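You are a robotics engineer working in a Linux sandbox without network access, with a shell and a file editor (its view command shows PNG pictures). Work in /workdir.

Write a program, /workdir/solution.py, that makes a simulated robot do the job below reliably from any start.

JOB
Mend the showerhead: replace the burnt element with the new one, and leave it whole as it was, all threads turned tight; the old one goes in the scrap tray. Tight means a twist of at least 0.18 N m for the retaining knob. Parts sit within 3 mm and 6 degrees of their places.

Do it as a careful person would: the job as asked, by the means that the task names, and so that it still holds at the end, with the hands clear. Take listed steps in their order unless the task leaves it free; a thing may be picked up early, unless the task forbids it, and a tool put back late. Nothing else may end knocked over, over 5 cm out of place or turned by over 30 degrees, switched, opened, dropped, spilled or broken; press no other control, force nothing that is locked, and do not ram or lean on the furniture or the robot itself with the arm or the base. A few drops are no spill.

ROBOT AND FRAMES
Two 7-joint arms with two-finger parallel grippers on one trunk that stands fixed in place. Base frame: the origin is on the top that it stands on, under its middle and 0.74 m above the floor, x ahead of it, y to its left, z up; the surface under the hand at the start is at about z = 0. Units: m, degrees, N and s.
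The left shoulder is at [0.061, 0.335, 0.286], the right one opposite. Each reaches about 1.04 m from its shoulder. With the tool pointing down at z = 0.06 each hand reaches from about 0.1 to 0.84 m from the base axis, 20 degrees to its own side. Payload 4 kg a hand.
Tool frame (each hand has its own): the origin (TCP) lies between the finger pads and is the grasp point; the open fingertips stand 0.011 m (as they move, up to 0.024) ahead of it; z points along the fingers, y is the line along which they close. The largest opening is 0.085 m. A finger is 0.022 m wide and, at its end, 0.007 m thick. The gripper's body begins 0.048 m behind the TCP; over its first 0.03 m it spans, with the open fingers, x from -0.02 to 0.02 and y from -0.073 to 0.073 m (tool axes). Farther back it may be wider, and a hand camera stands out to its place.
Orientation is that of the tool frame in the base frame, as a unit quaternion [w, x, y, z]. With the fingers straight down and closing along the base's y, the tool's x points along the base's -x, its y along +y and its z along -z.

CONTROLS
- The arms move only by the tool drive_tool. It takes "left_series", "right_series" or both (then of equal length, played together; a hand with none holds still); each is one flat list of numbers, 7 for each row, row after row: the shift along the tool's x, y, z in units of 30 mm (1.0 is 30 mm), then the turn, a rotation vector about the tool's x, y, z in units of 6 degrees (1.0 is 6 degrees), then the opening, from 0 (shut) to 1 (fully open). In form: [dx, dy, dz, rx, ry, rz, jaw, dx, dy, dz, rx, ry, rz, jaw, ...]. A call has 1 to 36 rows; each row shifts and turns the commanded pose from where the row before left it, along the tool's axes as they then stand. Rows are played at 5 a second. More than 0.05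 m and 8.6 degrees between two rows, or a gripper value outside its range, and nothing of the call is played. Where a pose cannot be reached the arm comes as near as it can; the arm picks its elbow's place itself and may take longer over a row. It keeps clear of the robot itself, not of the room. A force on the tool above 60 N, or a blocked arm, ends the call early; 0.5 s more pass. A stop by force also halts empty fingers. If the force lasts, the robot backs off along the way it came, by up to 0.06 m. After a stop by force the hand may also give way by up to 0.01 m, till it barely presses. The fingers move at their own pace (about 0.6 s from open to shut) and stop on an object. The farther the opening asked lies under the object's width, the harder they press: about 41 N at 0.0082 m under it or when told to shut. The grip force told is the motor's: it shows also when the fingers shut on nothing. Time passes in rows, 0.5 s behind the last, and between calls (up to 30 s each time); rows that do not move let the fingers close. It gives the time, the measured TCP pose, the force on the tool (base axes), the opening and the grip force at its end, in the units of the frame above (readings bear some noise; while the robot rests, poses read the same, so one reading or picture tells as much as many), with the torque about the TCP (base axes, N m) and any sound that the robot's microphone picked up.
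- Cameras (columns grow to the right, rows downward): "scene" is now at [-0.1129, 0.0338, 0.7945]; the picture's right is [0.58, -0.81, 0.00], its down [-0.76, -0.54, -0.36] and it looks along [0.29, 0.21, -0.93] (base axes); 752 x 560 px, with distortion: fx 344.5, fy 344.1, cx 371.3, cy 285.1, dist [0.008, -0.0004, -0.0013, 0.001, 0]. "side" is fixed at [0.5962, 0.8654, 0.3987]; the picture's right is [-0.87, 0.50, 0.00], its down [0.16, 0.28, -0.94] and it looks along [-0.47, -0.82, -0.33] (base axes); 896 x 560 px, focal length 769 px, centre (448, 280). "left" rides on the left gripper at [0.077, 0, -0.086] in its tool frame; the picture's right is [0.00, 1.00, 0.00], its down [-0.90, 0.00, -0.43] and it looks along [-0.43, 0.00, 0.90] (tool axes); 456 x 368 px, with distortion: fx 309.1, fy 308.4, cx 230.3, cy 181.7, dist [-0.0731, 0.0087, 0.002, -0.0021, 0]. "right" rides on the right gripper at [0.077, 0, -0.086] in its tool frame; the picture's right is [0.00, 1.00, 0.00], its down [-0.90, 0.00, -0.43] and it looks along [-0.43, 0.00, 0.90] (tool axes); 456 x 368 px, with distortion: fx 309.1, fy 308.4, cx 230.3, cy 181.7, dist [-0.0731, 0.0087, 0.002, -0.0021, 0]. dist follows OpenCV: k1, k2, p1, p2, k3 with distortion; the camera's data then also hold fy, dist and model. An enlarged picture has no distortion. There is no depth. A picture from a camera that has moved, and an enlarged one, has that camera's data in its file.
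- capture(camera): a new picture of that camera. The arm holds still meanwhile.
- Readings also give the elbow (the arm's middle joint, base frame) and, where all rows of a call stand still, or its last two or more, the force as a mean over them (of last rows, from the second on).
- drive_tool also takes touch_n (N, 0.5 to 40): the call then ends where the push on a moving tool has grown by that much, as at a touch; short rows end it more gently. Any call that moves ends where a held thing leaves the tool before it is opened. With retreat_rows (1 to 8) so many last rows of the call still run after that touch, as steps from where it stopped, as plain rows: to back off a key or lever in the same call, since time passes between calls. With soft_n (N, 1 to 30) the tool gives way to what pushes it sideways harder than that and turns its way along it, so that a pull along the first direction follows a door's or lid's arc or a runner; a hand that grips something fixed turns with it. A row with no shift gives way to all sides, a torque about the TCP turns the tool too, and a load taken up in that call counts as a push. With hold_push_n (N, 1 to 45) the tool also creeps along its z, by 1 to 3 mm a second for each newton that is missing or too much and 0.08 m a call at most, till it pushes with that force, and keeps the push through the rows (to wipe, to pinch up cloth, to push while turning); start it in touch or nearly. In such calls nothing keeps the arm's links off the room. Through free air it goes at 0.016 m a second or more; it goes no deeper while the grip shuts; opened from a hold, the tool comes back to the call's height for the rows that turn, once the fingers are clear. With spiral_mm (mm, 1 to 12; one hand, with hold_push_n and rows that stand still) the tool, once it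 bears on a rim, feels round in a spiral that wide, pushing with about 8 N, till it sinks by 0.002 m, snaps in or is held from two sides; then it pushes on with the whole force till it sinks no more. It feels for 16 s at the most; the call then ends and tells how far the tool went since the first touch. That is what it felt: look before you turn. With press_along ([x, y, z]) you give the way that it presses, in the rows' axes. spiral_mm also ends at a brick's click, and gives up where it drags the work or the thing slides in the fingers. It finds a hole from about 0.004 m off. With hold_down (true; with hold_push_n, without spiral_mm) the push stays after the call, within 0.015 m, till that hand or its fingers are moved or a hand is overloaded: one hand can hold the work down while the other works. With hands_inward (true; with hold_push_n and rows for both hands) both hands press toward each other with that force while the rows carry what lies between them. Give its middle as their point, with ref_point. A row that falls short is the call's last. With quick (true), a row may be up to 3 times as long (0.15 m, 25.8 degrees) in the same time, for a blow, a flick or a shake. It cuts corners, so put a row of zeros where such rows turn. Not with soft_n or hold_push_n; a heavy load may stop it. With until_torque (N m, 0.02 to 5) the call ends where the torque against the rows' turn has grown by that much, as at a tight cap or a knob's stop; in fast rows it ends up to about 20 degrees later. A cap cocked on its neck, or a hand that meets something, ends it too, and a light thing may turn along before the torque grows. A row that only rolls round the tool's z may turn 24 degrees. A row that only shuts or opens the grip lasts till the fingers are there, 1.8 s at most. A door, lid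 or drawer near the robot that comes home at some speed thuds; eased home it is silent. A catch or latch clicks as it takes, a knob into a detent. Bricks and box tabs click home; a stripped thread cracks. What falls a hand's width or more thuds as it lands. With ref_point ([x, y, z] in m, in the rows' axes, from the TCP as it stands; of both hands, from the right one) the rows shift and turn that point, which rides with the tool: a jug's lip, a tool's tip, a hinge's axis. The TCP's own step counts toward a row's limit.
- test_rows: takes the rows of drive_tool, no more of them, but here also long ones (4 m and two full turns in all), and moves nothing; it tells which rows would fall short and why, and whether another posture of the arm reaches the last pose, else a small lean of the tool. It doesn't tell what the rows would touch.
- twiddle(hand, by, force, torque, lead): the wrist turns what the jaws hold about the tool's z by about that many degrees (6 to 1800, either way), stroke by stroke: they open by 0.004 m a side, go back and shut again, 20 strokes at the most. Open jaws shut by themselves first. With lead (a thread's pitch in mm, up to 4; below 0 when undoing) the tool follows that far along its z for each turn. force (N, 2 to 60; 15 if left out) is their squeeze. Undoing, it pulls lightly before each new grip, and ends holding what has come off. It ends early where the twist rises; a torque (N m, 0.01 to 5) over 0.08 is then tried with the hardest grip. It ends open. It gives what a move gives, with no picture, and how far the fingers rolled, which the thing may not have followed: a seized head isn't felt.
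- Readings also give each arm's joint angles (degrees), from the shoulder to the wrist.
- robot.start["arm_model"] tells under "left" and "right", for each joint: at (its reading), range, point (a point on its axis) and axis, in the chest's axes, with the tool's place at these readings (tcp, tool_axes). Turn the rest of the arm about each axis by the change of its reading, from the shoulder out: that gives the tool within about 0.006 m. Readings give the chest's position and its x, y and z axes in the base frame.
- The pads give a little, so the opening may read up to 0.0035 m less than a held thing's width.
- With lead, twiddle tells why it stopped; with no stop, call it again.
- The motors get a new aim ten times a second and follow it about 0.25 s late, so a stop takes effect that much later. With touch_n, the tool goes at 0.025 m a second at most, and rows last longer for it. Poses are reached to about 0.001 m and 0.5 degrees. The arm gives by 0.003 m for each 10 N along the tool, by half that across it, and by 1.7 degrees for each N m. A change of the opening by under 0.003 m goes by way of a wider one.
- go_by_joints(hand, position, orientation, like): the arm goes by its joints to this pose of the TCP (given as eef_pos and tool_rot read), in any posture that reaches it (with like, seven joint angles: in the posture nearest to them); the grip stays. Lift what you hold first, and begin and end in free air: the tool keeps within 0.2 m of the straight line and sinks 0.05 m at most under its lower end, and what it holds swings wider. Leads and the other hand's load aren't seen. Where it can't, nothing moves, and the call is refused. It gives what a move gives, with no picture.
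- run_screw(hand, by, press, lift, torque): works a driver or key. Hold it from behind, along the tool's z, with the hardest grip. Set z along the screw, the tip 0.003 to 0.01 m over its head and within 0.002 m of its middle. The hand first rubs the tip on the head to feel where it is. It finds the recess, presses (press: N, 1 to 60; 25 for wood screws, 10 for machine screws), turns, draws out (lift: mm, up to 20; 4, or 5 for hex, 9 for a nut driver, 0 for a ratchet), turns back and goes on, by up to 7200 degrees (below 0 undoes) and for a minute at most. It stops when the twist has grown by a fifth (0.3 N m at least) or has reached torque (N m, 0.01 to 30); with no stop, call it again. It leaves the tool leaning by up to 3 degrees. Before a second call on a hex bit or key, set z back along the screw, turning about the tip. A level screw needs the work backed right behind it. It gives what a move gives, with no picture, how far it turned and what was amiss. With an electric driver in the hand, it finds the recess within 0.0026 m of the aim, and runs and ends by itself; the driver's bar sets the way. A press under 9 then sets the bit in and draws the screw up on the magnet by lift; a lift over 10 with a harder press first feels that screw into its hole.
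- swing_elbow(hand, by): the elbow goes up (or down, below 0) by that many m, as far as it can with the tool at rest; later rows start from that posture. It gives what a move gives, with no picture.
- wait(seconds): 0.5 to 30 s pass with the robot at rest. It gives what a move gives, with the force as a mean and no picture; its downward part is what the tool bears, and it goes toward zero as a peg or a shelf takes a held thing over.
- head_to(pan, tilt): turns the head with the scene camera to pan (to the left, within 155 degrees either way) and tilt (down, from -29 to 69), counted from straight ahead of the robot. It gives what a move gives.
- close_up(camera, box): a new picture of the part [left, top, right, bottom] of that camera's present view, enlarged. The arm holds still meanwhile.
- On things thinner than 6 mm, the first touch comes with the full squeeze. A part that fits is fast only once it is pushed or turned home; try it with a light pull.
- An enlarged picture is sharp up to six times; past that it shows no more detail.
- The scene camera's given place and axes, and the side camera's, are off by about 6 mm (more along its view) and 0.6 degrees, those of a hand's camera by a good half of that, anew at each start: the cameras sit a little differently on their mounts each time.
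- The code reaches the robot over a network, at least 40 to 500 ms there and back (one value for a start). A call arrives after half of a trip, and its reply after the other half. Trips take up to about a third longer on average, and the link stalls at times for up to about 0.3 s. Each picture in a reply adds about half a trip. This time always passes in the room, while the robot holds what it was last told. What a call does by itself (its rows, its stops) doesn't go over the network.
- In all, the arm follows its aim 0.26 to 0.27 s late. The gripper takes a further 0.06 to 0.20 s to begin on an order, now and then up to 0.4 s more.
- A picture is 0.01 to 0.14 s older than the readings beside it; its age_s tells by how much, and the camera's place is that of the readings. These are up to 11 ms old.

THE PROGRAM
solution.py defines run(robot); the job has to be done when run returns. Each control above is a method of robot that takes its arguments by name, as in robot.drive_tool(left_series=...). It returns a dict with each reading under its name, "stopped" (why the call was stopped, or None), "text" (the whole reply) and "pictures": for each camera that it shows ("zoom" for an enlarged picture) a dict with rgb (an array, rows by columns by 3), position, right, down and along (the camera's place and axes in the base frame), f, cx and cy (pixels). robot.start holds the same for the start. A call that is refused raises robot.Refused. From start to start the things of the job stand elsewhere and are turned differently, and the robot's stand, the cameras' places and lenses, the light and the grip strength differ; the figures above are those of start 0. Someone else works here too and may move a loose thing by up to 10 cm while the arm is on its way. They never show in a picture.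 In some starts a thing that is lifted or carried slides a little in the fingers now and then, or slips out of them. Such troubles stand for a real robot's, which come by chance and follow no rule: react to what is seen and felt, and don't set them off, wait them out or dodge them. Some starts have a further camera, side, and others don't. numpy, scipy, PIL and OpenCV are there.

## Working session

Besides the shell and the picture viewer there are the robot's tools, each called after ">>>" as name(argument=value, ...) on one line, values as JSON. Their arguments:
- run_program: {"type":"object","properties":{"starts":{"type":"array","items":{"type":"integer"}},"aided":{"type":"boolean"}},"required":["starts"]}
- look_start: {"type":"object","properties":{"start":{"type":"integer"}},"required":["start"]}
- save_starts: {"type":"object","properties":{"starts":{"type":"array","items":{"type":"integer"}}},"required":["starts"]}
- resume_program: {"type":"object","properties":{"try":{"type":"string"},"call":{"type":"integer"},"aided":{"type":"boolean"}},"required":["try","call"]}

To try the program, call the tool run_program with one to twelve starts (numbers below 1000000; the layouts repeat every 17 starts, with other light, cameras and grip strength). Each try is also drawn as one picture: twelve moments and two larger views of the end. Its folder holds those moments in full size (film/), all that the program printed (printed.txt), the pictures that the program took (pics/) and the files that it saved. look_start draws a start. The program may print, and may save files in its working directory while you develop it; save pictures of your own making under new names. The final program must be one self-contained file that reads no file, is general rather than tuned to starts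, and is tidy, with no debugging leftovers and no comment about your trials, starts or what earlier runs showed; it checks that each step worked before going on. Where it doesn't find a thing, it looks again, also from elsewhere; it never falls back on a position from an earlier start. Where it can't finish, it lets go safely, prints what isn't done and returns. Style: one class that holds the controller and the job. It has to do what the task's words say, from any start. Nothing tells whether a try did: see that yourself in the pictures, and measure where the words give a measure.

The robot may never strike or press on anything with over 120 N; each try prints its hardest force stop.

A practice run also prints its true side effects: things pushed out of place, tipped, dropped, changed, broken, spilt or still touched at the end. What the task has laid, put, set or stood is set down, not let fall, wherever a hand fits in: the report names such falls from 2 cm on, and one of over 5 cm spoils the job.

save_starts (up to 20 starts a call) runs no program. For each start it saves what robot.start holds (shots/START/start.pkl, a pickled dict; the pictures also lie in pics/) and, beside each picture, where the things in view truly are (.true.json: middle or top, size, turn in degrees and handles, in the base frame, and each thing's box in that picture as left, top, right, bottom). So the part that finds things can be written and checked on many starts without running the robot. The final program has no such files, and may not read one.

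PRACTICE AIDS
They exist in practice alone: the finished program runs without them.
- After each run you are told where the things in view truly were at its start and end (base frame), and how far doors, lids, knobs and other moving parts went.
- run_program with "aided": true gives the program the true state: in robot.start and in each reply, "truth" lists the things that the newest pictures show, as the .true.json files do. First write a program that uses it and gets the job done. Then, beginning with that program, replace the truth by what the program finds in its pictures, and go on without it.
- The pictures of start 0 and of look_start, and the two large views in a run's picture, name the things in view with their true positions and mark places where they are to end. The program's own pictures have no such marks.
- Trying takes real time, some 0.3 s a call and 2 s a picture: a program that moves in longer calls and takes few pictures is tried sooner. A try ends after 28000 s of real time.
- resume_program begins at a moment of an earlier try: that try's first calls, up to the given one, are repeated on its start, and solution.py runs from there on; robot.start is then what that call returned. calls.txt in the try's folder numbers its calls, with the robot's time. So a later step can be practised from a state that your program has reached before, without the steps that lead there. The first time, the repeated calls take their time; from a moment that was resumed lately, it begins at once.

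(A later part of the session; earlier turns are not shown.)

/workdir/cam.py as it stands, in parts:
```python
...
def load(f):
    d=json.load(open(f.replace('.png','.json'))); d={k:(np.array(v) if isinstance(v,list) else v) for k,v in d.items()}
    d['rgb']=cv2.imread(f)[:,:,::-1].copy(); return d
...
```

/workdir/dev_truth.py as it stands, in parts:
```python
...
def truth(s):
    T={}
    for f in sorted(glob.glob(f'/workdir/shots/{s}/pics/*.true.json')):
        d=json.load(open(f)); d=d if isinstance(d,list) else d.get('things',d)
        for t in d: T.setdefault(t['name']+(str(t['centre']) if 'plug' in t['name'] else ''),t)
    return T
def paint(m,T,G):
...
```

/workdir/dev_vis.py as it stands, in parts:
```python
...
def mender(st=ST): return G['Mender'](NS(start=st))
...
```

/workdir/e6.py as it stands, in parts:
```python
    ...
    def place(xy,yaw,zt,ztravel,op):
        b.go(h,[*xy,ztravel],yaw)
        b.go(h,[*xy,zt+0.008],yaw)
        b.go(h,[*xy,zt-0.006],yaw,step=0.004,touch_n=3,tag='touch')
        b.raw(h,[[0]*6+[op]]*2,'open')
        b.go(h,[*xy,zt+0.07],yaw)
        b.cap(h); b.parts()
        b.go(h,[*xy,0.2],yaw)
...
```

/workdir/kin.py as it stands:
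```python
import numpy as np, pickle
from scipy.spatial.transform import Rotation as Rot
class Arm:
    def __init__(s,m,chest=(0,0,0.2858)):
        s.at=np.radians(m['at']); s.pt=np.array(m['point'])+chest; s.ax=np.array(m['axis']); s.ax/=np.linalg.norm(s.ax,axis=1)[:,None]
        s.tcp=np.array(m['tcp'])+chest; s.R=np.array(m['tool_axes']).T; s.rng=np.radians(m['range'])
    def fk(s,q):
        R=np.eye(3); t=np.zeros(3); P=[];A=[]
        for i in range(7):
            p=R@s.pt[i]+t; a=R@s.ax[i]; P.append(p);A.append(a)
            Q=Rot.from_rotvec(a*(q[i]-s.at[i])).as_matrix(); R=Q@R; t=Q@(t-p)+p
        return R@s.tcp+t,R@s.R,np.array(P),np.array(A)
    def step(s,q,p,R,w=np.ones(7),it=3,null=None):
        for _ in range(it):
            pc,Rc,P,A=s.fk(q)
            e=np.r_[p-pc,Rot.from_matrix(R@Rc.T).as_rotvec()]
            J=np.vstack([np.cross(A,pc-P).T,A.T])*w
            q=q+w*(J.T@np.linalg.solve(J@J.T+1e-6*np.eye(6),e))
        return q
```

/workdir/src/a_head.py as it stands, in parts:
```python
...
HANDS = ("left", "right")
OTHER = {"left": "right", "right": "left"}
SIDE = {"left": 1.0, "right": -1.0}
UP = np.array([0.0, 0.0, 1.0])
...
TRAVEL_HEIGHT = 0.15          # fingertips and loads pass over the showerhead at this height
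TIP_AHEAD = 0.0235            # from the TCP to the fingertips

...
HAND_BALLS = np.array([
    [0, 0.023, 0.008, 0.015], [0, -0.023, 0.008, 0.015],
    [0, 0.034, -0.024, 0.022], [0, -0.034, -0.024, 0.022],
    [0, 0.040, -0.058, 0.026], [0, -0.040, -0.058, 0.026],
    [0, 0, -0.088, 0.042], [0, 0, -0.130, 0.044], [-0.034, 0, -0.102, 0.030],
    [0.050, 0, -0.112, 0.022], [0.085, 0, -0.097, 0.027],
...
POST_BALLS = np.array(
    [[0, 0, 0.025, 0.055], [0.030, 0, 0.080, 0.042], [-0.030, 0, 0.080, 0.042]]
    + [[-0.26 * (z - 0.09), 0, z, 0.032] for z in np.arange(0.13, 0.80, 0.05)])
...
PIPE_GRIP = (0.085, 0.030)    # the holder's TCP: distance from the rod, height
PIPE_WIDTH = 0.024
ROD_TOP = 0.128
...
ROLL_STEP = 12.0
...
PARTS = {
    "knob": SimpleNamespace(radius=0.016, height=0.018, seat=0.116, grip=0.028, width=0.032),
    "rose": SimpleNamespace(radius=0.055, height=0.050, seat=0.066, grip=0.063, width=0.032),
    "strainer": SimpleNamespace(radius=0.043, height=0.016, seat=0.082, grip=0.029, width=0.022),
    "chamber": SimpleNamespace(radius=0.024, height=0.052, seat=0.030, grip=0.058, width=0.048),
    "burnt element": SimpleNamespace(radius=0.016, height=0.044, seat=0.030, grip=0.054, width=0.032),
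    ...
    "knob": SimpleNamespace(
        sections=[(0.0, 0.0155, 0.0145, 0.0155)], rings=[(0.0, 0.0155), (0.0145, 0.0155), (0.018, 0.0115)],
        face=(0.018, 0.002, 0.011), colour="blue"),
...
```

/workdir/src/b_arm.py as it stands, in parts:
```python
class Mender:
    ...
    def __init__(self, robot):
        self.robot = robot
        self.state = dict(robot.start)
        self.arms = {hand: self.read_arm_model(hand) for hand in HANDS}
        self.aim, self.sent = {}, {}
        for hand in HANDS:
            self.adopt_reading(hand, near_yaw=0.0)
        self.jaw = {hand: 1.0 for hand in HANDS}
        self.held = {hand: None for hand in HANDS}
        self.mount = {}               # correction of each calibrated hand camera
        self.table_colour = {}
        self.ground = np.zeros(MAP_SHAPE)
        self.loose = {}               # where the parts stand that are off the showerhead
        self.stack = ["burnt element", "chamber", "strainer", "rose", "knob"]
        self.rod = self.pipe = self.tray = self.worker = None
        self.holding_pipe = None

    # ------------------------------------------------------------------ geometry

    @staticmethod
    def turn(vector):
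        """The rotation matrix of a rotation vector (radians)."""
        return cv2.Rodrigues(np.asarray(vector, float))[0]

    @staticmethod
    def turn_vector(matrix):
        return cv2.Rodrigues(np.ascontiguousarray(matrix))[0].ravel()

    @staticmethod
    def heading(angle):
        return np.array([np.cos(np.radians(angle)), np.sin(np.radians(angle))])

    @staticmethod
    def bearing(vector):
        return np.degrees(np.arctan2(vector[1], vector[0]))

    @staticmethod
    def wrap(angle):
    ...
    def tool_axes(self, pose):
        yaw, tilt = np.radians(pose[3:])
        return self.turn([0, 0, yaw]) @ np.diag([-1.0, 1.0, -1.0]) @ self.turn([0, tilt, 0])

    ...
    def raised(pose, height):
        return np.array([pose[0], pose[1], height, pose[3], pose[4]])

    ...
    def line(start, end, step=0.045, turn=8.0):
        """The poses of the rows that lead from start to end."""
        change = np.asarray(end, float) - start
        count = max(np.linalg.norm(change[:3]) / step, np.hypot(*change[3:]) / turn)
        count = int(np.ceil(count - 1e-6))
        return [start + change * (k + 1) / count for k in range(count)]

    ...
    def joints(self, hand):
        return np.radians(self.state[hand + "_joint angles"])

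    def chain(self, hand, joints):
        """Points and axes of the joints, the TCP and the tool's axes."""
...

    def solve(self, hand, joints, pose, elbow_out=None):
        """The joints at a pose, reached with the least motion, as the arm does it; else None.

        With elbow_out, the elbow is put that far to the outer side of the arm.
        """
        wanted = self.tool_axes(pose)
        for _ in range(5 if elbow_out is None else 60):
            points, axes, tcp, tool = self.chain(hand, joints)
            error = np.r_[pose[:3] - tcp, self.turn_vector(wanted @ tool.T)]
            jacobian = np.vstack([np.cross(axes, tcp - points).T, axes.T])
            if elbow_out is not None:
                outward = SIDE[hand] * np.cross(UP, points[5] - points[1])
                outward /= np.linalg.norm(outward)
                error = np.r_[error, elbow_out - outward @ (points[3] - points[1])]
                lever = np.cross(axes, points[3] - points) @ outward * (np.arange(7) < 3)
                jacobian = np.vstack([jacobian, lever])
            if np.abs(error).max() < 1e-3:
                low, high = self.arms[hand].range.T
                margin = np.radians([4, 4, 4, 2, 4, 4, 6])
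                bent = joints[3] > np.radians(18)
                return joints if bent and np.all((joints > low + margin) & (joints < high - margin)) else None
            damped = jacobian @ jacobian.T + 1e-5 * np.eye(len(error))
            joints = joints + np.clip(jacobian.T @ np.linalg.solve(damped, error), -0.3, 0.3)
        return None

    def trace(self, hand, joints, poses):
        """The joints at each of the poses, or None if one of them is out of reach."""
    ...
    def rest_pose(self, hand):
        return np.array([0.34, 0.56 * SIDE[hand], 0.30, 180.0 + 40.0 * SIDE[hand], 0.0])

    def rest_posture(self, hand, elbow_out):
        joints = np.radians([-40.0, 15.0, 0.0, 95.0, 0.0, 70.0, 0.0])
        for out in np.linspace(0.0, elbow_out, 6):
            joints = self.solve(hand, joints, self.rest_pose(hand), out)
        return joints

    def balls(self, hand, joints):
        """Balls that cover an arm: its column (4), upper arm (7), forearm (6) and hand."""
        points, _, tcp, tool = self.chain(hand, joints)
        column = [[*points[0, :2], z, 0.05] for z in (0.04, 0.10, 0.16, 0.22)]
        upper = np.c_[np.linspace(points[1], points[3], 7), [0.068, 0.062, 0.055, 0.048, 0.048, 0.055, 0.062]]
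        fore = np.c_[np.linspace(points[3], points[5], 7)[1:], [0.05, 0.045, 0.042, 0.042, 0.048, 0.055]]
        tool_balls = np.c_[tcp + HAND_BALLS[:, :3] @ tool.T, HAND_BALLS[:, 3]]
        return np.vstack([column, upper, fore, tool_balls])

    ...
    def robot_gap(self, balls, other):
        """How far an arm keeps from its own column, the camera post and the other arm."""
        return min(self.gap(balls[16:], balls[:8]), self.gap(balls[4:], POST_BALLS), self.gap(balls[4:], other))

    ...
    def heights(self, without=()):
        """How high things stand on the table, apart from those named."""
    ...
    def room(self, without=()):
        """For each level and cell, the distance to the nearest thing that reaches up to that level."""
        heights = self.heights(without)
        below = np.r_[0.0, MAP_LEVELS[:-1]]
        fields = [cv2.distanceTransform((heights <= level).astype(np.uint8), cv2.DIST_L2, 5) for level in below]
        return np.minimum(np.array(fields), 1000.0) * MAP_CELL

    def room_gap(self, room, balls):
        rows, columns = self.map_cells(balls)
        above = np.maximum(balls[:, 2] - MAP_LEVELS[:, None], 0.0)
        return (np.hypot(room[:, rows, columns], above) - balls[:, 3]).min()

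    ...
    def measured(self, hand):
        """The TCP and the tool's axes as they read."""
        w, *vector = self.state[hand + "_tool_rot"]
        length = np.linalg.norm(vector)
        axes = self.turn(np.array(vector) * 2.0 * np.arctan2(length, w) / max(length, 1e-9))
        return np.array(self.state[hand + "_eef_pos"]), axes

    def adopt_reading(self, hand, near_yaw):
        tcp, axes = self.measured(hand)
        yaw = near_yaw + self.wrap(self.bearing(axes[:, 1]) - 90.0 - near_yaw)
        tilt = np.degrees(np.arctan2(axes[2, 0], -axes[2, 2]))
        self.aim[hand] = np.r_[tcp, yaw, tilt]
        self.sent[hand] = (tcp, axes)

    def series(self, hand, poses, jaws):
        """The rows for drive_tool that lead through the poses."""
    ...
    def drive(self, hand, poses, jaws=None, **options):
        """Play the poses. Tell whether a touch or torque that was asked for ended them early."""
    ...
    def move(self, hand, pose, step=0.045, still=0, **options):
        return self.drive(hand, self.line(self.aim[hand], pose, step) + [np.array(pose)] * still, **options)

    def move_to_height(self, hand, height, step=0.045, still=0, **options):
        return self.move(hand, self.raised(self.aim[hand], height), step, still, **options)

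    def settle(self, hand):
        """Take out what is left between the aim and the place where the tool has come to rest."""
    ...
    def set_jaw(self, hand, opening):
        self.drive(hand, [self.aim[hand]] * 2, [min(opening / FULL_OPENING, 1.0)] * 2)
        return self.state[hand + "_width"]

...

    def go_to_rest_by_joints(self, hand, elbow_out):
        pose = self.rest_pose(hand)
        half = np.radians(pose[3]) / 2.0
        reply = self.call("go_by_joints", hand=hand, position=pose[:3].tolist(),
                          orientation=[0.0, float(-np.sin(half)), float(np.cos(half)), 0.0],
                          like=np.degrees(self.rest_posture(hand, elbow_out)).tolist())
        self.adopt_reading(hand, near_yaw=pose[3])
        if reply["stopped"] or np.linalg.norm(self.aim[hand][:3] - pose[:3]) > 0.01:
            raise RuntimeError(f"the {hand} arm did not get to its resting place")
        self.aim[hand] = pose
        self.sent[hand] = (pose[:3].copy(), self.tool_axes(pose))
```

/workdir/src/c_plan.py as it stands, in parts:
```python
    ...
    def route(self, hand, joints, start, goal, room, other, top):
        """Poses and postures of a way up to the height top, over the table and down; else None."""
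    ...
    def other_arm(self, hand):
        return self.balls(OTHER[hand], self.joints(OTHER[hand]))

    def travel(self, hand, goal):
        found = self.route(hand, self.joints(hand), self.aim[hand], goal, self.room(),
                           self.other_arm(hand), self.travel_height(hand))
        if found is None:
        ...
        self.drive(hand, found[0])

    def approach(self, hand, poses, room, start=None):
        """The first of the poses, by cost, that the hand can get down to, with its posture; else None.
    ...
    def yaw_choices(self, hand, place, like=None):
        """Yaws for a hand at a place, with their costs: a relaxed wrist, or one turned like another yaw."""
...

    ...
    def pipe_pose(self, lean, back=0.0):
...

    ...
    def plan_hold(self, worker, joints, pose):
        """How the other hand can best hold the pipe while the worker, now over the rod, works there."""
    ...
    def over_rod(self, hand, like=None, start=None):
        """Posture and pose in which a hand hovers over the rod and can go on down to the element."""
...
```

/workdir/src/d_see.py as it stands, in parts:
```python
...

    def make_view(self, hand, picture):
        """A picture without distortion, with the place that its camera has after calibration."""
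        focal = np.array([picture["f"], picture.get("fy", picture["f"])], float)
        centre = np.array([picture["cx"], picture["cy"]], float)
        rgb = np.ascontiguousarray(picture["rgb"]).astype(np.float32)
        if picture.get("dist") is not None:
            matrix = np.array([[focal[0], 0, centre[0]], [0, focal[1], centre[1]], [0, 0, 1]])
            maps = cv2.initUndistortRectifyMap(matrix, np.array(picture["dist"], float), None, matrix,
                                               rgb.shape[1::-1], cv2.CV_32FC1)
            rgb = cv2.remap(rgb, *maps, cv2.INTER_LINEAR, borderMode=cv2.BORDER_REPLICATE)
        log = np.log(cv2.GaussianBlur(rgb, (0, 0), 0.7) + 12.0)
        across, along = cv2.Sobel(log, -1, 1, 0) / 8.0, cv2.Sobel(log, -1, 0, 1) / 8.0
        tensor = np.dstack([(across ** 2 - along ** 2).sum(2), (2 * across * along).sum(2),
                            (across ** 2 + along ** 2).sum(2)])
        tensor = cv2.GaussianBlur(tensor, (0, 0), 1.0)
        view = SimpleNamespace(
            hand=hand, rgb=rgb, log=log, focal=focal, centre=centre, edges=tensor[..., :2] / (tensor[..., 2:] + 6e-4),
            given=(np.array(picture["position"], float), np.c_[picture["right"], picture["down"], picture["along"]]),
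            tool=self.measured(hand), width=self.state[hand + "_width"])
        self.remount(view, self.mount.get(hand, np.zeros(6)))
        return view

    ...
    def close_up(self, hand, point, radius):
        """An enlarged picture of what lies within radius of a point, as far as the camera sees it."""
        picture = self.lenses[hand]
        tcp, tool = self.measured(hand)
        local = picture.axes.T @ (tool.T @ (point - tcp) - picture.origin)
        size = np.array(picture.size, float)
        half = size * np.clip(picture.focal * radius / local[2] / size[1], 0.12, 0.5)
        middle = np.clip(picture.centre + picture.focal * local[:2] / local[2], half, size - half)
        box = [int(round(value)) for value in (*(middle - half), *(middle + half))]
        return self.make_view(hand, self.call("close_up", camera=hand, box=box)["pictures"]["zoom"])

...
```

```bash
cd /workdir; python - <<'E'
s=open('src/a_head.py').read()
s=s.replace('sections=[(0.0, 0.0155, 0.0145, 0.0155)], rings=[(0.0, 0.0155), (0.0145, 0.0155), (0.018, 0.0115)]','sections=[(0.0, 0.0161, 0.015, 0.0161)], rings=[(0.0, 0.0161), (0.015, 0.0161), (0.018, 0.0119)]')
open('src/a_head.py','w').write(s)
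s=open('src/b_arm.py').read()
s=s.replace('''        self.mount = {} ''','''        self.lenses = {hand: self.read_lens(hand) for hand in HANDS}
        self.mount = {} ''')
open('src/b_arm.py','w').write(s)
s=open('src/d_see.py').read()
s=s.replace('''    def make_view(self, hand, picture):''','''    def read_lens(self, hand):
        """Where a hand's camera sits in the tool frame, and the size of its pictures."""
        picture = self.robot.start["pictures"][hand]
        tcp, tool = self.measured(hand)
        return SimpleNamespace(
            origin=tool.T @ (np.array(picture["position"]) - tcp), focal=picture["f"],
            axes=tool.T @ np.c_[picture["right"], picture["down"], picture["along"]],
            centre=np.array([picture["cx"], picture["cy"]]), size=np.array(picture["rgb"].shape[1::-1], float))

    def make_view(self, hand, picture):''')
s=s.replace('''        picture = self.lenses[hand]
        tcp, tool = self.measured(hand)
        local = picture.axes.T @ (tool.T @ (point - tcp) - picture.origin)
        size = np.array(picture.size, float)
        half = size * np.clip(picture.focal * radius / local[2] / size[1], 0.12, 0.5)
        middle = np.clip(picture.centre + picture.focal * local[:2] / local[2], half, size - half)
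''','''        lens = self.lenses[hand]
        tcp, tool = self.measured(hand)
        local = lens.axes.T @ (tool.T @ (point - tcp) - lens.origin)
        half = lens.size * np.clip(lens.focal * radius / local[2] / lens.size[1], 0.12, 0.5)
        middle = np.clip(lens.centre + lens.focal * local[:2] / local[2], half, lens.size - half)
''')
open('src/d_see.py','w').write(s)
E
cat > mock.py <<'E'
# dev: kinematic stand-in for the robot (no pictures, no contact)
import numpy as np,pickle
from kin import Arm
from scipy.spatial.transform import Rotation as Rot
class Refused(Exception): pass
class Mock:
    Refused=Refused
    def __init__(s,n):
        s.start=pickle.load(open(f'/workdir/shots/{n}/start.pkl','rb')); st=s.start; s.t=0; s.calls=0
        s.arm={h:Arm(st['arm_model'][h],st['chest position']) for h in('left','right')}
        s.q={h:np.radians(st[h+'_joint angles']) for h in s.arm}; s.cmd={h:s.arm[h].fk(s.q[h])[:2] for h in s.arm}; s.w={h:.085 for h in s.arm}
        s.cam={h:(s.cmd[h][1].T@(np.array(st['pictures'][h]['position'])-s.cmd[h][0]),s.cmd[h][1].T@np.c_[st['pictures'][h]['right'],st['pictures'][h]['down'],st['pictures'][h]['along']]) for h in s.arm}
        s.F={h:np.zeros(3) for h in s.arm}; s.T={h:np.zeros(3) for h in s.arm}
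    def reply(s,stopped=None,text=''):
        s.calls+=1; r=dict(stopped=stopped,text=text,time=s.t,pictures={})
        for h in s.arm:
            p,R=s.arm[h].fk(s.q[h])[:2]; q=Rot.from_matrix(R).as_quat()
            r.update({h+'_eef_pos':p.round(4).tolist(),h+'_tool_rot':[q[3],*q[:3]],h+'_width':s.w[h],h+'_joint angles':np.degrees(s.q[h]).tolist(),h+'_force':s.F[h].tolist(),h+'_ft_torque':s.T[h].tolist(),h+'_gripper_force':0})
        return r
    def row(s,h,row,kw): s.w[h]=row[6]*.085
    def drive_tool(s,left_series=None,right_series=None,**kw):
        for h,ser in(('left',left_series),('right',right_series)):
            if ser is None: continue
            rows=np.array(ser).reshape(-1,7); assert 1<=len(rows)<=36,len(rows)
            for r in rows:
                d,a=np.linalg.norm(r[:3])*.03,np.linalg.norm(r[3:6])*6
                assert d<=.05 and 0<=r[6]<=1,r
                assert a<=8.6 or (a<=24 and d<6e-5 and np.hypot(r[3],r[4])<1e-3),r
            s.t+=.6
            for k,r in enumerate(rows):
                p,R=s.cmd[h]; s.cmd[h]=(p+R@r[:3]*.03,R@Rot.from_rotvec(np.radians(r[3:6]*6)).as_matrix())
                s.t+=max(.2,np.linalg.norm(r[:3])*.03/.025 if 'touch_n' in kw else 0)
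                stop=s.row(h,r,kw)
                s.q[h]=s.arm[h].step(s.q[h],*s.cmd[h])
                lo,hi=s.arm[h].rng.T; assert np.all((s.q[h]>lo)&(s.q[h]<hi)),(h,np.degrees(s.q[h]))
                if stop: return s.reply(stop)
        return s.reply()
    def test_rows(s,**kw): return s.reply(text='every row is in reach')
    def go_by_joints(s,hand,position,orientation,like):
        R=Rot.from_quat([*orientation[1:],orientation[0]]).as_matrix(); q=s.arm[hand].step(np.radians(like),np.array(position),R)
        assert abs(q-np.radians(like)).max()<.02
        s.t+=.6+np.degrees(abs(q-s.q[hand]).max())/20; s.q[hand]=q; s.cmd[hand]=(np.array(position),R); return s.reply()
    def pic(s,h):
        p,R=s.cmd[h]; d=dict(s.start['pictures'][h]); A=R@s.cam[h][1]; d.update(position=p+R@s.cam[h][0],right=A[:,0],down=A[:,1],along=A[:,2]); s.t+=.15; return d
    def capture(s,camera): r=s.reply(); r['pictures']={camera:s.pic(camera)}; return r
    def close_up(s,camera,box):
        assert 0<=box[0]<box[2]<=456 and 0<=box[1]<box[3]<=368,box
        r=s.reply(); r['pictures']={'zoom':s.pic(camera)}; return r
E
cat > e12.py <<'E'

class Dev(Mender):
    T={}
    def call(s,c,**k):
        r=super().call(c,**k)
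        for t in r.get('truth') or []: s.T[t['name']]=t
        return r
    def note(s,tag,h):
        q=np.degrees(s.joints(h)).round().astype(int).tolist()
        s.log.append(f"{tag} t={s.state['time']:.0f} {h} miss={((s.measured(h)[0]-s.aim[h][:3])*1000).round(1)} q={q} F={s.state[h+'_force']} w={s.state[h+'_width']}")
    def go(s):
        s.log=[]
        for t in s.robot.start.get('truth') or []: s.T[t['name']]=t
        for h in HANDS:
            s.move_to_height(h,max(s.aim[h][2],0.36))
        for h in sorted(HANDS,key=lambda h:-SIDE[h]*s.aim[h][1]):
            s.go_to_rest_by_joints(h,0.05); s.note('rest',h)
        for h in HANDS:
            s.capture(h)
            for p in ([.40,.36,.38,180,12],[.34,.11,.38,180,15]):
                s.travel(h,np.array(p)*[1,SIDE[h],1,1,1]); s.capture(h)
            s.travel(h,s.rest_pose(h)); s.note('back',h)
        paint(s,s.T,globals())
        plans=[]
        for h in HANDS:
            o=s.over_rod(h); p=o and s.plan_hold(h,*o)
            if p: plans.append((p.score,h,o[1]))
        _,w,hover=max(plans,key=lambda p:p[0]); g=OTHER[w]
        over=hover.copy(); over[:2]+=.04*s.heading(s.pipe); over[2]=.27
        s.travel(w,over); s.capture(w); s.close_up(w,np.r_[over[:2],.06],.11)
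        s.travel(w,hover); s.drive(w,[hover]); s.note('hover',w); s.close_up(w,np.r_[s.rod,.104],.065)
        p=s.plan_hold(w,s.joints(w),hover); s.log.append(str(p))
        for yaw in(*p.stroke,p.wait_yaw):
            q=hover.copy(); q[3]=yaw; s.move(w,q,still=1); s.note('yaw',w); s.close_up(w,np.r_[s.rod,.104],.065)
        s.go_to_rest_by_joints(g,p.elbow_out)
        near=s.pipe_pose(p.lean,.13); s.jaw[g]=.6
        f=s.route(g,s.joints(g),s.aim[g],near,s.room(),s.other_arm(g),.22)
        s.drive(g,f[0]); s.note('near',g); s.log.append(str(np.degrees(f[1][-1]).round()))
        s.move(g,s.pipe_pose(p.lean,.03)); s.move(g,s.pipe_pose(p.lean),step=.005,touch_n=6); s.note('pipe',g)
        s.set_jaw(g,0); s.note('grip',g); s.capture(w)
        low=s.raised(s.aim[w],.084); r=s.robot.test_rows(**{w+'_series':s.series(w,s.line(s.aim[w],low),[.6]*9)}); s.log.append('low: '+r['text'][:200])
        s.jaw[w]=.6; s.move_to_height(w,.146); s.note('down',w); s.settle(w); s.note('settled',w)
        for yaw in(*p.stroke,p.wait_yaw):
            q=s.aim[w].copy(); q[3]=yaw; s.drive(w,[s.aim[w]]+s.line(s.aim[w],q,turn=12)); s.note('stroke',w)
        s.move_to_height(w,.2)
        s.set_jaw(g,.05); s.move(g,near); s.travel(g,s.rest_pose(g)); s.note('rest',g)
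        s.close_up(w,np.r_[s.rod,.104],.065)
        e=s.loose['new element']
        for h in(w,g):
            poses=[(c+t/20,np.array([*e[:2],.06,y,t])) for t in(0,15,30) for c,y in s.yaw_choices(h,e)]
            f=s.approach(h,poses,s.room(['new element']))
            if f:
                q=f[1].copy(); q[:3]-=.07*s.tool_axes(q)[:,2]; s.travel(h,q); s.note('elem',h); s.log.append(str(q)); s.capture(h); s.close_up(h,e+[0,0,.03],.045); break
            s.travel(h,s.rest_pose(h))
def run(robot):
    d=Dev(robot)
    try: d.go(); print('ok',d.state['time'])
    except Exception as e:
        import traceback; d.log.append(traceback.format_exc()); print('FAIL',d.state['time'],repr(e)[:150])
    open('log.txt','w').write('\n'.join(d.log))
E
cat > mkdev.sh <<'E'
#!/bin/sh
# dev build: real source + truth painter + script
{ cat src/*.py; sed -n '/^def paint/,$p' dev_truth.py; cat $1; } > solution.py
E
chmod +x mkdev.sh; ./mkdev.sh e12.py; cat > t8.py <<'E'
import sys; from mock import *; from dev_truth import truth
import solution
for n in range(17):
    r=Mock(n); r.start['truth']=list(truth(n).values()); print(n,end=' '); solution.Dev.T={}; solution.run(r)
E
python t8.py; cat log.txt
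```

```text
0 ok 71.13147890130989
1 ok 89.62222357491872
2 ok 84.24372210567245
3 FAIL 34.8474336511109 RuntimeError('the right hand has no free way to [0.17 0.1 ]')
4 ok 83.42544607896662
5 ok 78.20654901528887
6 ok 75.91802695335058
7 FAIL 34.29399165281185 RuntimeError('the left hand has no free way to [ 0.21 -0.12]')
8 ok 80.88310531476179
9 ok 81.7853769023754
10 FAIL 35.72962464363083 RuntimeError('the left hand has no free way to [ 0.19 -0.07]')
11 FAIL 34.31109250922816 RuntimeError('the left hand has no free way to [ 0.19 -0.12]')
12 FAIL 35.12032242118168 RuntimeError('the left hand has no free way to [ 0.18 -0.09]')
13 FAIL 34.254640215481565 RuntimeError('the right hand has no free way to [0.18 0.16]')
14 ok 75.59473832973691
15 ok 79.98089211751
16 FAIL 34.278727142547986 RuntimeError('the right hand has no free way to [0.17 0.19]')
rest t=9 left miss=[0. 0. 0.] q=[-74, 12, -42, 98, 8, 73, -10] F=[0.0, 0.0, 0.0] w=0.085
rest t=16 right miss=[0. 0. 0.] q=[-74, 12, -42, 98, 8, 73, -10] F=[0.0, 0.0, 0.0] w=0.085
back t=23 left miss=[0. 0. 0.] q=[-80, 14, -50, 97, 11, 74, -12] F=[0.0, 0.0, 0.0] w=0.085
back t=30 right miss=[0. 0. 0.] q=[-80, 14, -50, 97, 11, 74, -12] F=[0.0, 0.0, 0.0] w=0.085
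Traceback (most recent call last):
  File "/workdir/solution.py", line 861, in run
    try: d.go(); print('ok',d.state['time'])
         ~~~~^^
  File "/workdir/solution.py", line 835, in go
    s.travel(w,hover); s.drive(w,[hover]); s.note('hover',w); s.close_up(w,np.r_[s.rod,.104],.065)
    ~~~~~~~~^^^^^^^^^
  File "/workdir/solution.py", line 440, in travel
    raise RuntimeError(f"the {hand} hand has no free way to {np.round(goal[:2], 2)}")
RuntimeError: the right hand has no free way to [0.17 0.19]
```

```bash
cd /workdir; cat > t9.py <<'E'
import sys; from mock import *; from dev_truth import truth
import solution
r=Mock(16); r.start['truth']=list(truth(16).values()); d=solution.Dev(r)
try: d.go()
except Exception as e: print(e)
h='right'; b=d.balls(h,d.joints(h)); o=d.other_arm(h); print(d.aim[h],np.degrees(d.joints(h)).round(),d.robot_gap(b,o),d.room_gap(d.room(),b[11:]))
g=np.r_[d.rod,.2,d.aim[h][3],0]
for p in d.line(d.aim[h],g):
    q=d.solve(h,d.joints(h),p); b=d.balls(h,q); print(p,d.robot_gap(b,o),d.room_gap(d.room(),b[11:]))
print(d.heights().max(), np.unique(d.heights())[-5:])
E
python t9.py
```

```text
the right hand has no free way to [0.17 0.19]
[2.06961072e-01 1.84443308e-01 2.70000000e-01 2.38337958e+02
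 0.00000000e+00] [ -77.  -47. -108.   67.  -44.   93.   16.] 0.008555083129678148 0.11209812001934145
[1.87155711e-01 1.87226770e-01 2.35000000e-01 2.38337958e+02
 0.00000000e+00] -0.013037762986022522 0.07699797336247168
[1.67350350e-01 1.90010232e-01 2.00000000e-01 2.38337958e+02
 0.00000000e+00] -0.033500649607367 0.042188014361979255
0.27 [0.26968023 0.26992768 0.26995741 0.26998713 0.27      ]
```

```bash
cd /workdir; python - <<'E'
s=open('src/b_arm.py').read()
a=s.index('    def rest_posture'); b=s.index('    def balls')
s=s[:a]+'''    def facing_out(self, hand, place):
        """The yaw at which the wrist is in the middle of its range."""
        return 180.0 + self.bearing(np.asarray(place[:2]) - self.arms[hand].base)

    def posture(self, hand, pose, elbow_out=0.0):
        """The joints at a pose with the elbow up, or that far to the outer side; else None."""
        yaw = self.facing_out(hand, pose)
        joints = np.radians([SIDE[hand] * (180.0 - yaw), 25.0, 0.0, 95.0, 0.0, 60.0, SIDE[hand] * (yaw - pose[3])])
        for out in np.linspace(0.0, elbow_out, 1 + int(np.ceil(abs(elbow_out) / 0.05))):
            joints = None if joints is None else self.solve(hand, joints, pose, out)
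        return joints

'''+s[b:]
s=s.replace('''                outward = SIDE[hand] * np.cross(UP, points[5] - points[1])
                outward /= np.linalg.norm(outward)
''','''                outward = self.outward(hand, points)
''')
s=s.replace('''    def solve(self''','''    @staticmethod
    def outward(hand, points):
        """The level direction from the line of shoulder and wrist to the outer side of an arm."""
        side = SIDE[hand] * np.cross(UP, points[5] - points[1])
        return side / np.linalg.norm(side)

    def elbow_offset(self, hand, joints):
        points = self.chain(hand, joints)[0]
        return self.outward(hand, points) @ (points[3] - points[1])

    def solve(self''')
s=s.replace('else 60)','else 25)')
a=s.index('    def go_to_rest_by_joints')
s=s[:a]+'''    def go_by_joints(self, hand, pose, joints):
        yaw, tilt = np.radians(pose[3:]) / 2.0 + [0.0, np.pi / 2.0]
        orientation = [np.cos(yaw) * np.cos(tilt), -np.sin(yaw) * np.sin(tilt),
                       np.cos(yaw) * np.sin(tilt), np.sin(yaw) * np.cos(tilt)]
        try:
            reply = self.call("go_by_joints", hand=hand, position=pose[:3].tolist(),
                              orientation=[float(value) for value in orientation], like=np.degrees(joints).tolist())
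        except self.robot.Refused:
            return False
        self.adopt_reading(hand, near_yaw=pose[3])
        if reply["stopped"] or np.linalg.norm(self.aim[hand][:3] - pose[:3]) > 0.01:
            raise RuntimeError(f"the {hand} arm was stopped on its way: {reply['stopped']}")
        self.aim[hand] = np.array(pose)
        self.sent[hand] = (pose[:3].copy(), self.tool_axes(pose))
        return True

'''
open('src/b_arm.py','w').write(s)
E
cat > src/c_plan.py <<'E'
    # ------------------------------------------------------------------ planning

    def other_arm(self, hand):
        return self.balls(OTHER[hand], self.joints(OTHER[hand]))

    def travel_height(self, hand):
        held = self.held[hand]
        return TRAVEL_HEIGHT + (PARTS[held.name].grip + 0.005 if held else TIP_AHEAD)

    def is_clear(self, hand, postures, other, room=None):
        covers = [self.balls(hand, posture) for posture in postures]
        return (all(self.robot_gap(balls, other) > 0.003 for balls in covers)
                and (room is None or all(self.room_gap(room, balls[11:]) > 0.003 for balls in covers)))

    def route(self, hand, goal, onward):
        """The poses of a way up, over the table and down to the goal from which the hand can go onward; else None."""
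        start, base, top = self.aim[hand], self.arms[hand].base, self.travel_height(hand)
        room, other = self.room(), self.other_arm(hand)
        above_start, above_goal = self.raised(start, max(start[2], top)), self.raised(goal, max(goal[2], top))
        if np.linalg.norm(goal[:2] - start[:2]) < 0.02 and np.abs(goal[3:] - start[3:]).max() < 1.0:
            above_start, above_goal = (self.raised(pose, max(start[2], goal[2])) for pose in (start, goal))
            room = None
        middle = (above_start + above_goal) / 2.0
        wide = np.r_[base + 0.38 * self.heading(self.bearing(middle[:2] - base)), middle[2:]]
        for detour in ([], [wide], [middle + [0.08, 0.0, 0.04, 0.0, 0.0]]):
            corners = [above_start, *detour, above_goal]
            rise, sink = self.line(start, above_start), self.line(above_goal, goal)
            level = sum((self.line(a, b) for a, b in zip(corners, corners[1:])), [])
            if level:
                rise, level = rise + rise[-1:], level + (level[-1:] if sink else [])
            poses = rise + level + sink
            postures = self.trace(hand, self.joints(hand), poses + self.line(goal, onward))
            if postures == [] or (
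                    postures and abs(self.elbow_offset(hand, postures[-1])) < 0.17 and self.is_clear(hand, postures, other)
                    and self.is_clear(hand, postures[len(rise):len(rise) + len(level)], other, room)):
                return poses
        return None

    def travel_by_joints(self, hand, goal, onward, elbows):
        """Go to the goal from high above, with the elbow at the first of the given offsets that suits."""
        top = self.travel_height(hand) + 0.06
        above_goal, other = self.raised(goal, max(goal[2], top)), self.other_arm(hand)
        down = self.line(above_goal, goal)
        for elbow_out in elbows:
            joints = self.posture(hand, above_goal, elbow_out)
            postures = None if joints is None else self.trace(hand, joints, [above_goal] + down + self.line(goal, onward))
            if postures and self.is_clear(hand, postures, other):
                self.move_to_height(hand, max(self.aim[hand][2], top))
                if self.go_by_joints(hand, above_goal, joints):
                    self.drive(hand, down)
                    return True
        return False

    def travel(self, hand, goal, onward=None):
        """Go to the goal, in a posture from which the hand can go on to the pose onward."""
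        onward = goal if onward is None else onward
        poses = self.route(hand, goal, onward)
        if poses is not None:
            self.drive(hand, poses)
        elif not self.travel_by_joints(hand, goal, onward, ELBOW_CHOICES):
            raise RuntimeError(f"the {hand} hand has no free way to {np.round(goal[:2], 2)}")

    def go_to_rest(self, hand):
        rest = self.rest_pose(hand)
        if np.linalg.norm(self.aim[hand] - rest) > 0.01 and not self.travel_by_joints(hand, rest, rest, [0.0]):
            self.travel(hand, rest)

    def best_pose(self, hand, choices, room):
        """Of pairs of a cost and a pose, the cheapest that the hand can get down to, with room to spare; else None."""
        other = self.balls(OTHER[hand], self.posture(OTHER[hand], self.rest_pose(OTHER[hand])))
        fixed = np.vstack([other, POST_BALLS, self.balls(hand, self.joints(hand))[:5]])
        ranked = []
        for cost, pose in choices:
            axes = self.tool_axes(pose)
            balls = np.c_[pose[:3] + HAND_BALLS[:, :3] @ axes.T, HAND_BALLS[:, 3]]
            reach = np.linalg.norm(pose[:3] - 0.3095 * axes[:, 2] - self.arms[hand].points[1])
            gap = min(self.room_gap(room, balls), self.gap(balls, fixed) - 0.006)
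            if 0.255 < reach < 0.72 and gap > 0.0 and (balls[2:, 2] - balls[2:, 3]).min() > 0.004:
                ranked.append((cost + 60.0 * max(0.025 - gap, 0.0), len(ranked), pose))
        for cost, _, pose in sorted(ranked)[:15]:
            high = self.raised(pose, max(pose[2], TRAVEL_HEIGHT + 0.07))
            for elbow_out in ELBOW_CHOICES:
                joints = self.posture(hand, high, elbow_out)
                postures = None if joints is None else self.trace(hand, joints, [high] + self.line(high, pose))
                if postures and self.is_clear(hand, postures, other):
                    return cost, pose
        return None

    def pose_choices(self, hand, place, height, like=None, tilts=(0.0,)):
        """Poses over a place with their costs: best is a relaxed wrist, or a yaw like the given one."""
        middle = self.facing_out(hand, place)
        like = middle + 20.0 * SIDE[hand] if like is None else like
        return [(abs(yaw - like) / 90.0 + tilt / 15.0, np.array([*place[:2], height, yaw, tilt]))
                for yaw in like + 15.0 * np.arange(-24, 25) if abs(yaw - middle) < 168.0 for tilt in tilts]

    def over_rod(self, hand, like=None):
        """The pose in which a hand hovers over the rod and can go on down to the element; else None."""
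        lowest = PARTS["burnt element"].seat + PARTS["burnt element"].grip
        found = self.best_pose(hand, self.pose_choices(hand, self.rod, lowest, like), self.room(["showerhead"]))
        return found and self.raised(found[1], HOVER_HEIGHT)

    def pipe_pose(self, lean, back=0.0):
        pose = np.array([*(self.rod + PIPE_GRIP[0] * self.heading(self.pipe)), PIPE_GRIP[1], self.pipe + 180.0, -lean])
        pose[:3] -= back * self.tool_axes(pose)[:, 2]
        return pose

    def roll_sweep(self, hand, joints, pose, room):
        """For each yaw that the worker can take over the rod: its balls as it hovers, at the knob and at the element."""
        heights = [HOVER_HEIGHT] + [PARTS[name].seat + PARTS[name].grip for name in ("knob", "burnt element")]
        middle = self.facing_out(hand, pose)
        sweep = {}
        for way in (1, -1):
            turned = joints
            for steps in itertools.count(0 if way > 0 else 1):
                yaw = pose[3] + way * steps * ROLL_STEP
                postures = self.trace(hand, turned, [np.array([*self.rod, z, yaw, 0.0]) for z in heights])
                if postures is None or abs(yaw - middle) > 190.0:
                    break
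                turned = postures[0]
                covers = [self.balls(hand, posture) for posture in postures]
                sweep[way * steps] = (yaw, covers, [self.room_gap(room, balls[17:]) for balls in covers])
        return [sweep[key] for key in sorted(sweep)]

    def plan_hold(self, worker, joints, pose):
        """How the other hand best holds the pipe while the worker, hovering in this posture, works at the rod."""
        holder = OTHER[worker]
        room = self.room(["showerhead"])
        sweep = self.roll_sweep(worker, joints, pose, room)
        if not sweep:
            return None
        yaws = np.array([yaw for yaw, _, _ in sweep])
        resting = self.posture(holder, self.rest_pose(holder))
        plans = []
        for elbow_out, lean in itertools.product((0.0, 0.10, 0.17, 0.22, 0.26), (36.0, 30.0, 25.0)):
            near = self.pipe_pose(lean, PIPE_APPROACH)
            high = self.raised(near, TRAVEL_HEIGHT + TIP_AHEAD + 0.06)
            entry = self.posture(holder, high, elbow_out)
            inward = None if entry is None else self.trace(
                holder, entry, self.line(high, near) + self.line(near, self.pipe_pose(lean)))
            if inward is None:
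                continue
            way_in = [self.balls(holder, posture) for posture in [*np.linspace(resting, entry, 8), *inward]]
            if min(self.robot_gap(balls, POST_BALLS) for balls in way_in) < 0.003:
                continue
            table_gap = min(self.room_gap(room, balls[11:]) for balls in way_in)
            holding, way_in = way_in[-1], np.vstack(way_in)
            gaps = np.array([[min(self.robot_gap(balls, other), free + 0.01)
                              for balls, other, free in zip(covers, (way_in, holding, holding), frees)]
                             for _, covers, frees in sweep])
            runs, count = ndimage.label(gaps[:, 1] > 0.008)
            for run in range(1, count + 1):
                inside = np.flatnonzero(runs == run)
                waiting = np.minimum(gaps[inside].min(axis=1), 0.03) - 2e-5 * np.abs(yaws[inside] - pose[3])
                wait = inside[np.argmax(waiting)]
                while len(inside) > 21 or (len(inside) > 13 and gaps[inside[[0, -1]], 1].min() < 0.016):
                    ends = inside[[0, -1]]
                    worth = np.minimum(gaps[ends, 1], 0.04) - 1e-5 * np.abs(yaws[ends] - yaws[wait]) + (ends == wait)
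                    inside = inside[1:] if worth[0] < worth[1] else inside[:-1]
                stroke = yaws[inside[-1]] - yaws[inside[0]]
                if stroke >= 60.0 and waiting.max() > 0.004 and table_gap > -0.012:
                    score = (min(stroke, 200.0) / 100.0 + 40.0 * waiting.max() + 60.0 * min(table_gap, 0.012)
                             + 20.0 * min(gaps[inside, 1].min(), 0.025) - 1.5 * elbow_out)
                    plans.append(SimpleNamespace(score=score, holder=holder, elbow_out=elbow_out, lean=lean,
                                                 wait_yaw=yaws[wait], stroke=(yaws[inside[0]], yaws[inside[-1]]),
                                                 gaps=(waiting.max(), gaps[inside, 1].min(), table_gap)))
        return max(plans, key=lambda plan: plan.score, default=None)

E
python - <<'E'
s=open('/workdir/src/a_head.py').read()
s=s.replace('''TIP_AHEAD = ''','''HOVER_HEIGHT = 0.20           # the TCP waits and looks over the rod at this height
ELBOW_CHOICES = (0.0, 0.10, -0.10, 0.20)      # how far the elbow may be put to the outer side
TIP_AHEAD = ''')
s=s.replace('PIPE_WIDTH','PIPE_APPROACH = 0.13\nPIPE_WIDTH')
open('/workdir/src/a_head.py','w').write(s)
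s=open('/workdir/src/c_plan.py').read()
s=s.replace('return found and self.raised(found[1], HOVER_HEIGHT)','return None if found is None else self.raised(found[1], HOVER_HEIGHT)')
open('/workdir/src/c_plan.py','w').write(s)
E
cat > t2.py <<'E'
from dev_vis import *
from dev_truth import *
import time
for s in range(17):
    st=pickle.load(open(f'shots/{s}/start.pkl','rb')); m=mender(st); T=truth(s); paint(m,T,G)
    for h in('left','right'):
        t=time.time(); o=m.over_rod(h)
        if o is None: continue
        for e in ((0,.1,-.1) if s in(0,5,16) else (0,)):
            p=m.plan_hold(h,m.posture(h,o,e),o)
            print(s,m.rod.round(2),round(m.pipe),h,e,o[3].round(),p and (round(p.score,2),p.elbow_out,p.lean,round(p.wait_yaw),np.round(p.stroke),np.round(p.gaps,3)),round(time.time()-t,1))
E
python t2.py
```

```text
0 [0.13 0.19] -47 right 0 228.0 (2.3, 0.22, 30.0, 168, array([ 84., 192.]), array([0.017, 0.008, 0.038])) 1.1
0 [0.13 0.19] -47 right 0.1 228.0 (2.06, 0.22, 30.0, 168, array([108., 192.]), array([0.017, 0.008, 0.038])) 2.0
0 [0.13 0.19] -47 right -0.1 228.0 (2.14, 0.22, 25.0, 360, array([348., 432.]), array([0.015, 0.015, 0.049])) 3.0
1 [ 0.25 -0.07] 30 left 0 135.0 (4.21, 0.1, 30.0, 63, array([ -9., 231.]), array([0.029, 0.028, 0.056])) 0.8
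1 [ 0.25 -0.07] 30 right 0 214.0 (4.39, 0.0, 36.0, 250, array([142., 382.]), array([0.029, 0.039, 0.044])) 1.0
2 [ 0.23 -0.12] 34 left 0 130.0 (4.14, 0.1, 30.0, 70, array([-14., 226.]), array([0.027, 0.028, 0.064])) 0.8
2 [ 0.23 -0.12] 34 right 0 212.0 (4.39, 0.0, 36.0, 176, array([ 68., 308.]), array([0.029, 0.039, 0.053])) 1.0
3 [0.17 0.1 ] 16 left 0 136.0 (4.35, 0.0, 30.0, 52, array([-20., 220.]), array([0.028, 0.028, 0.043])) 0.7
3 [0.17 0.1 ] 16 right 0 235.0 (4.42, 0.0, 36.0, 235, array([127., 367.]), array([0.03 , 0.039, 0.043])) 1.1
4 [ 0.28 -0.1 ] 25 left 0 137.0 (4.21, 0.1, 30.0, 65, array([-19., 221.]), array([0.029, 0.028, 0.02 ])) 0.8
4 [ 0.28 -0.1 ] 25 right 0 206.0 (4.38, 0.0, 36.0, 158, array([ 62., 302.]), array([0.029, 0.039, 0.013])) 1.1
5 [0.12 0.17] -23 right 0 244.0 (3.7, 0.22, 36.0, 208, array([ 76., 256.]), array([0.029, 0.017, 0.079])) 1.1
5 [0.12 0.17] -23 right 0.1 244.0 (3.46, 0.22, 36.0, 208, array([100., 256.]), array([0.029, 0.017, 0.079])) 2.2
5 [0.12 0.17] -23 right -0.1 244.0 (2.95, 0.17, 36.0, 340, array([304., 424.]), array([0.028, 0.008, 0.079])) 3.3
6 [0.15 0.01] 19 left 0 125.0 (4.4, 0.0, 36.0, 149, array([ 29., 269.]), array([0.03 , 0.039, 0.04 ])) 1.0
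6 [0.15 0.01] 19 right 0 235.0 (4.37, 0.0, 36.0, 247, array([127., 367.]), array([0.029, 0.039, 0.068])) 1.1
7 [ 0.21 -0.12] 47 left 0 128.0 (4.08, 0.17, 30.0, 32, array([  8., 248.]), array([0.028, 0.028, 0.053])) 0.8
7 [ 0.21 -0.12] 47 right 0 215.0 (4.39, 0.0, 36.0, 179, array([ 71., 311.]), array([0.029, 0.039, 0.042])) 1.1
8 [0.2  0.03] -33 left 0 134.0 (4.39, 0.0, 36.0, 98, array([-22., 218.]), array([0.029, 0.039, 0.056])) 1.0
8 [0.2  0.03] -33 right 0 229.0 (4.22, 0.1, 30.0, 289, array([133., 373.]), array([0.029, 0.028, 0.058])) 0.7
9 [0.06 0.13] -1 right 0 250.0 (4.4, 0.0, 36.0, 226, array([106., 346.]), array([0.03 , 0.035, 0.065])) 1.1
10 [ 0.19 -0.07] 22 left 0 128.0 (4.25, 0.1, 36.0, 152, array([ 32., 272.]), array([0.03 , 0.039, 0.074])) 1.0
10 [ 0.19 -0.07] 22 right 0 224.0 (4.4, 0.0, 36.0, 248, array([128., 368.]), array([0.03 , 0.039, 0.097])) 1.0
11 [ 0.19 -0.12] 18 left 0 126.0 (4.26, 0.1, 36.0, 138, array([ 18., 258.]), array([0.03 , 0.039, 0.031])) 1.0
11 [ 0.19 -0.12] 18 right 0 218.0 (4.4, 0.0, 36.0, 242, array([122., 362.]), array([0.03 , 0.039, 0.031])) 0.9
12 [ 0.18 -0.09] 4 left 0 126.0 (4.42, 0.0, 36.0, 126, array([  6., 246.]), array([0.03 , 0.039, 0.073])) 1.0
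12 [ 0.18 -0.09] 4 right 0 225.0 (4.42, 0.0, 36.0, 225, array([117., 357.]), array([0.03 , 0.039, 0.073])) 0.9
13 [0.18 0.16] -12 right 0 236.0 (4.25, 0.1, 36.0, 212, array([ 92., 332.]), array([0.03 , 0.037, 0.089])) 1.1
14 [0.19 0.05] -35 left 0 135.0 (4.39, 0.0, 36.0, 99, array([-21., 219.]), array([0.029, 0.039, 0.098])) 1.1
14 [0.19 0.05] -35 right 0 231.0 (4.22, 0.1, 30.0, 291, array([123., 363.]), array([0.029, 0.028, 0.089])) 0.8
15 [0.14 0.09] 17 left 0 129.0 (4.36, 0.0, 30.0, 57, array([-27., 213.]), array([0.029, 0.028, 0.067])) 0.7
15 [0.14 0.09] 17 right 0 239.0 (4.42, 0.0, 36.0, 239, array([131., 371.]), array([0.03 , 0.039, 0.065])) 1.1
16 [0.17 0.19] -8 right 0 238.0 (3.87, 0.17, 36.0, 214, array([ 94., 334.]), array([0.03 , 0.011, 0.096])) 1.0
16 [0.17 0.19] -8 right 0.1 238.0 (3.87, 0.17, 36.0, 214, array([ 94., 334.]), array([0.03 , 0.011, 0.096])) 2.0
16 [0.17 0.19] -8 right -0.1 238.0 (3.86, 0.1, 30.0, 370, array([190., 418.]), array([0.027, 0.011, 0.098])) 3.0
```

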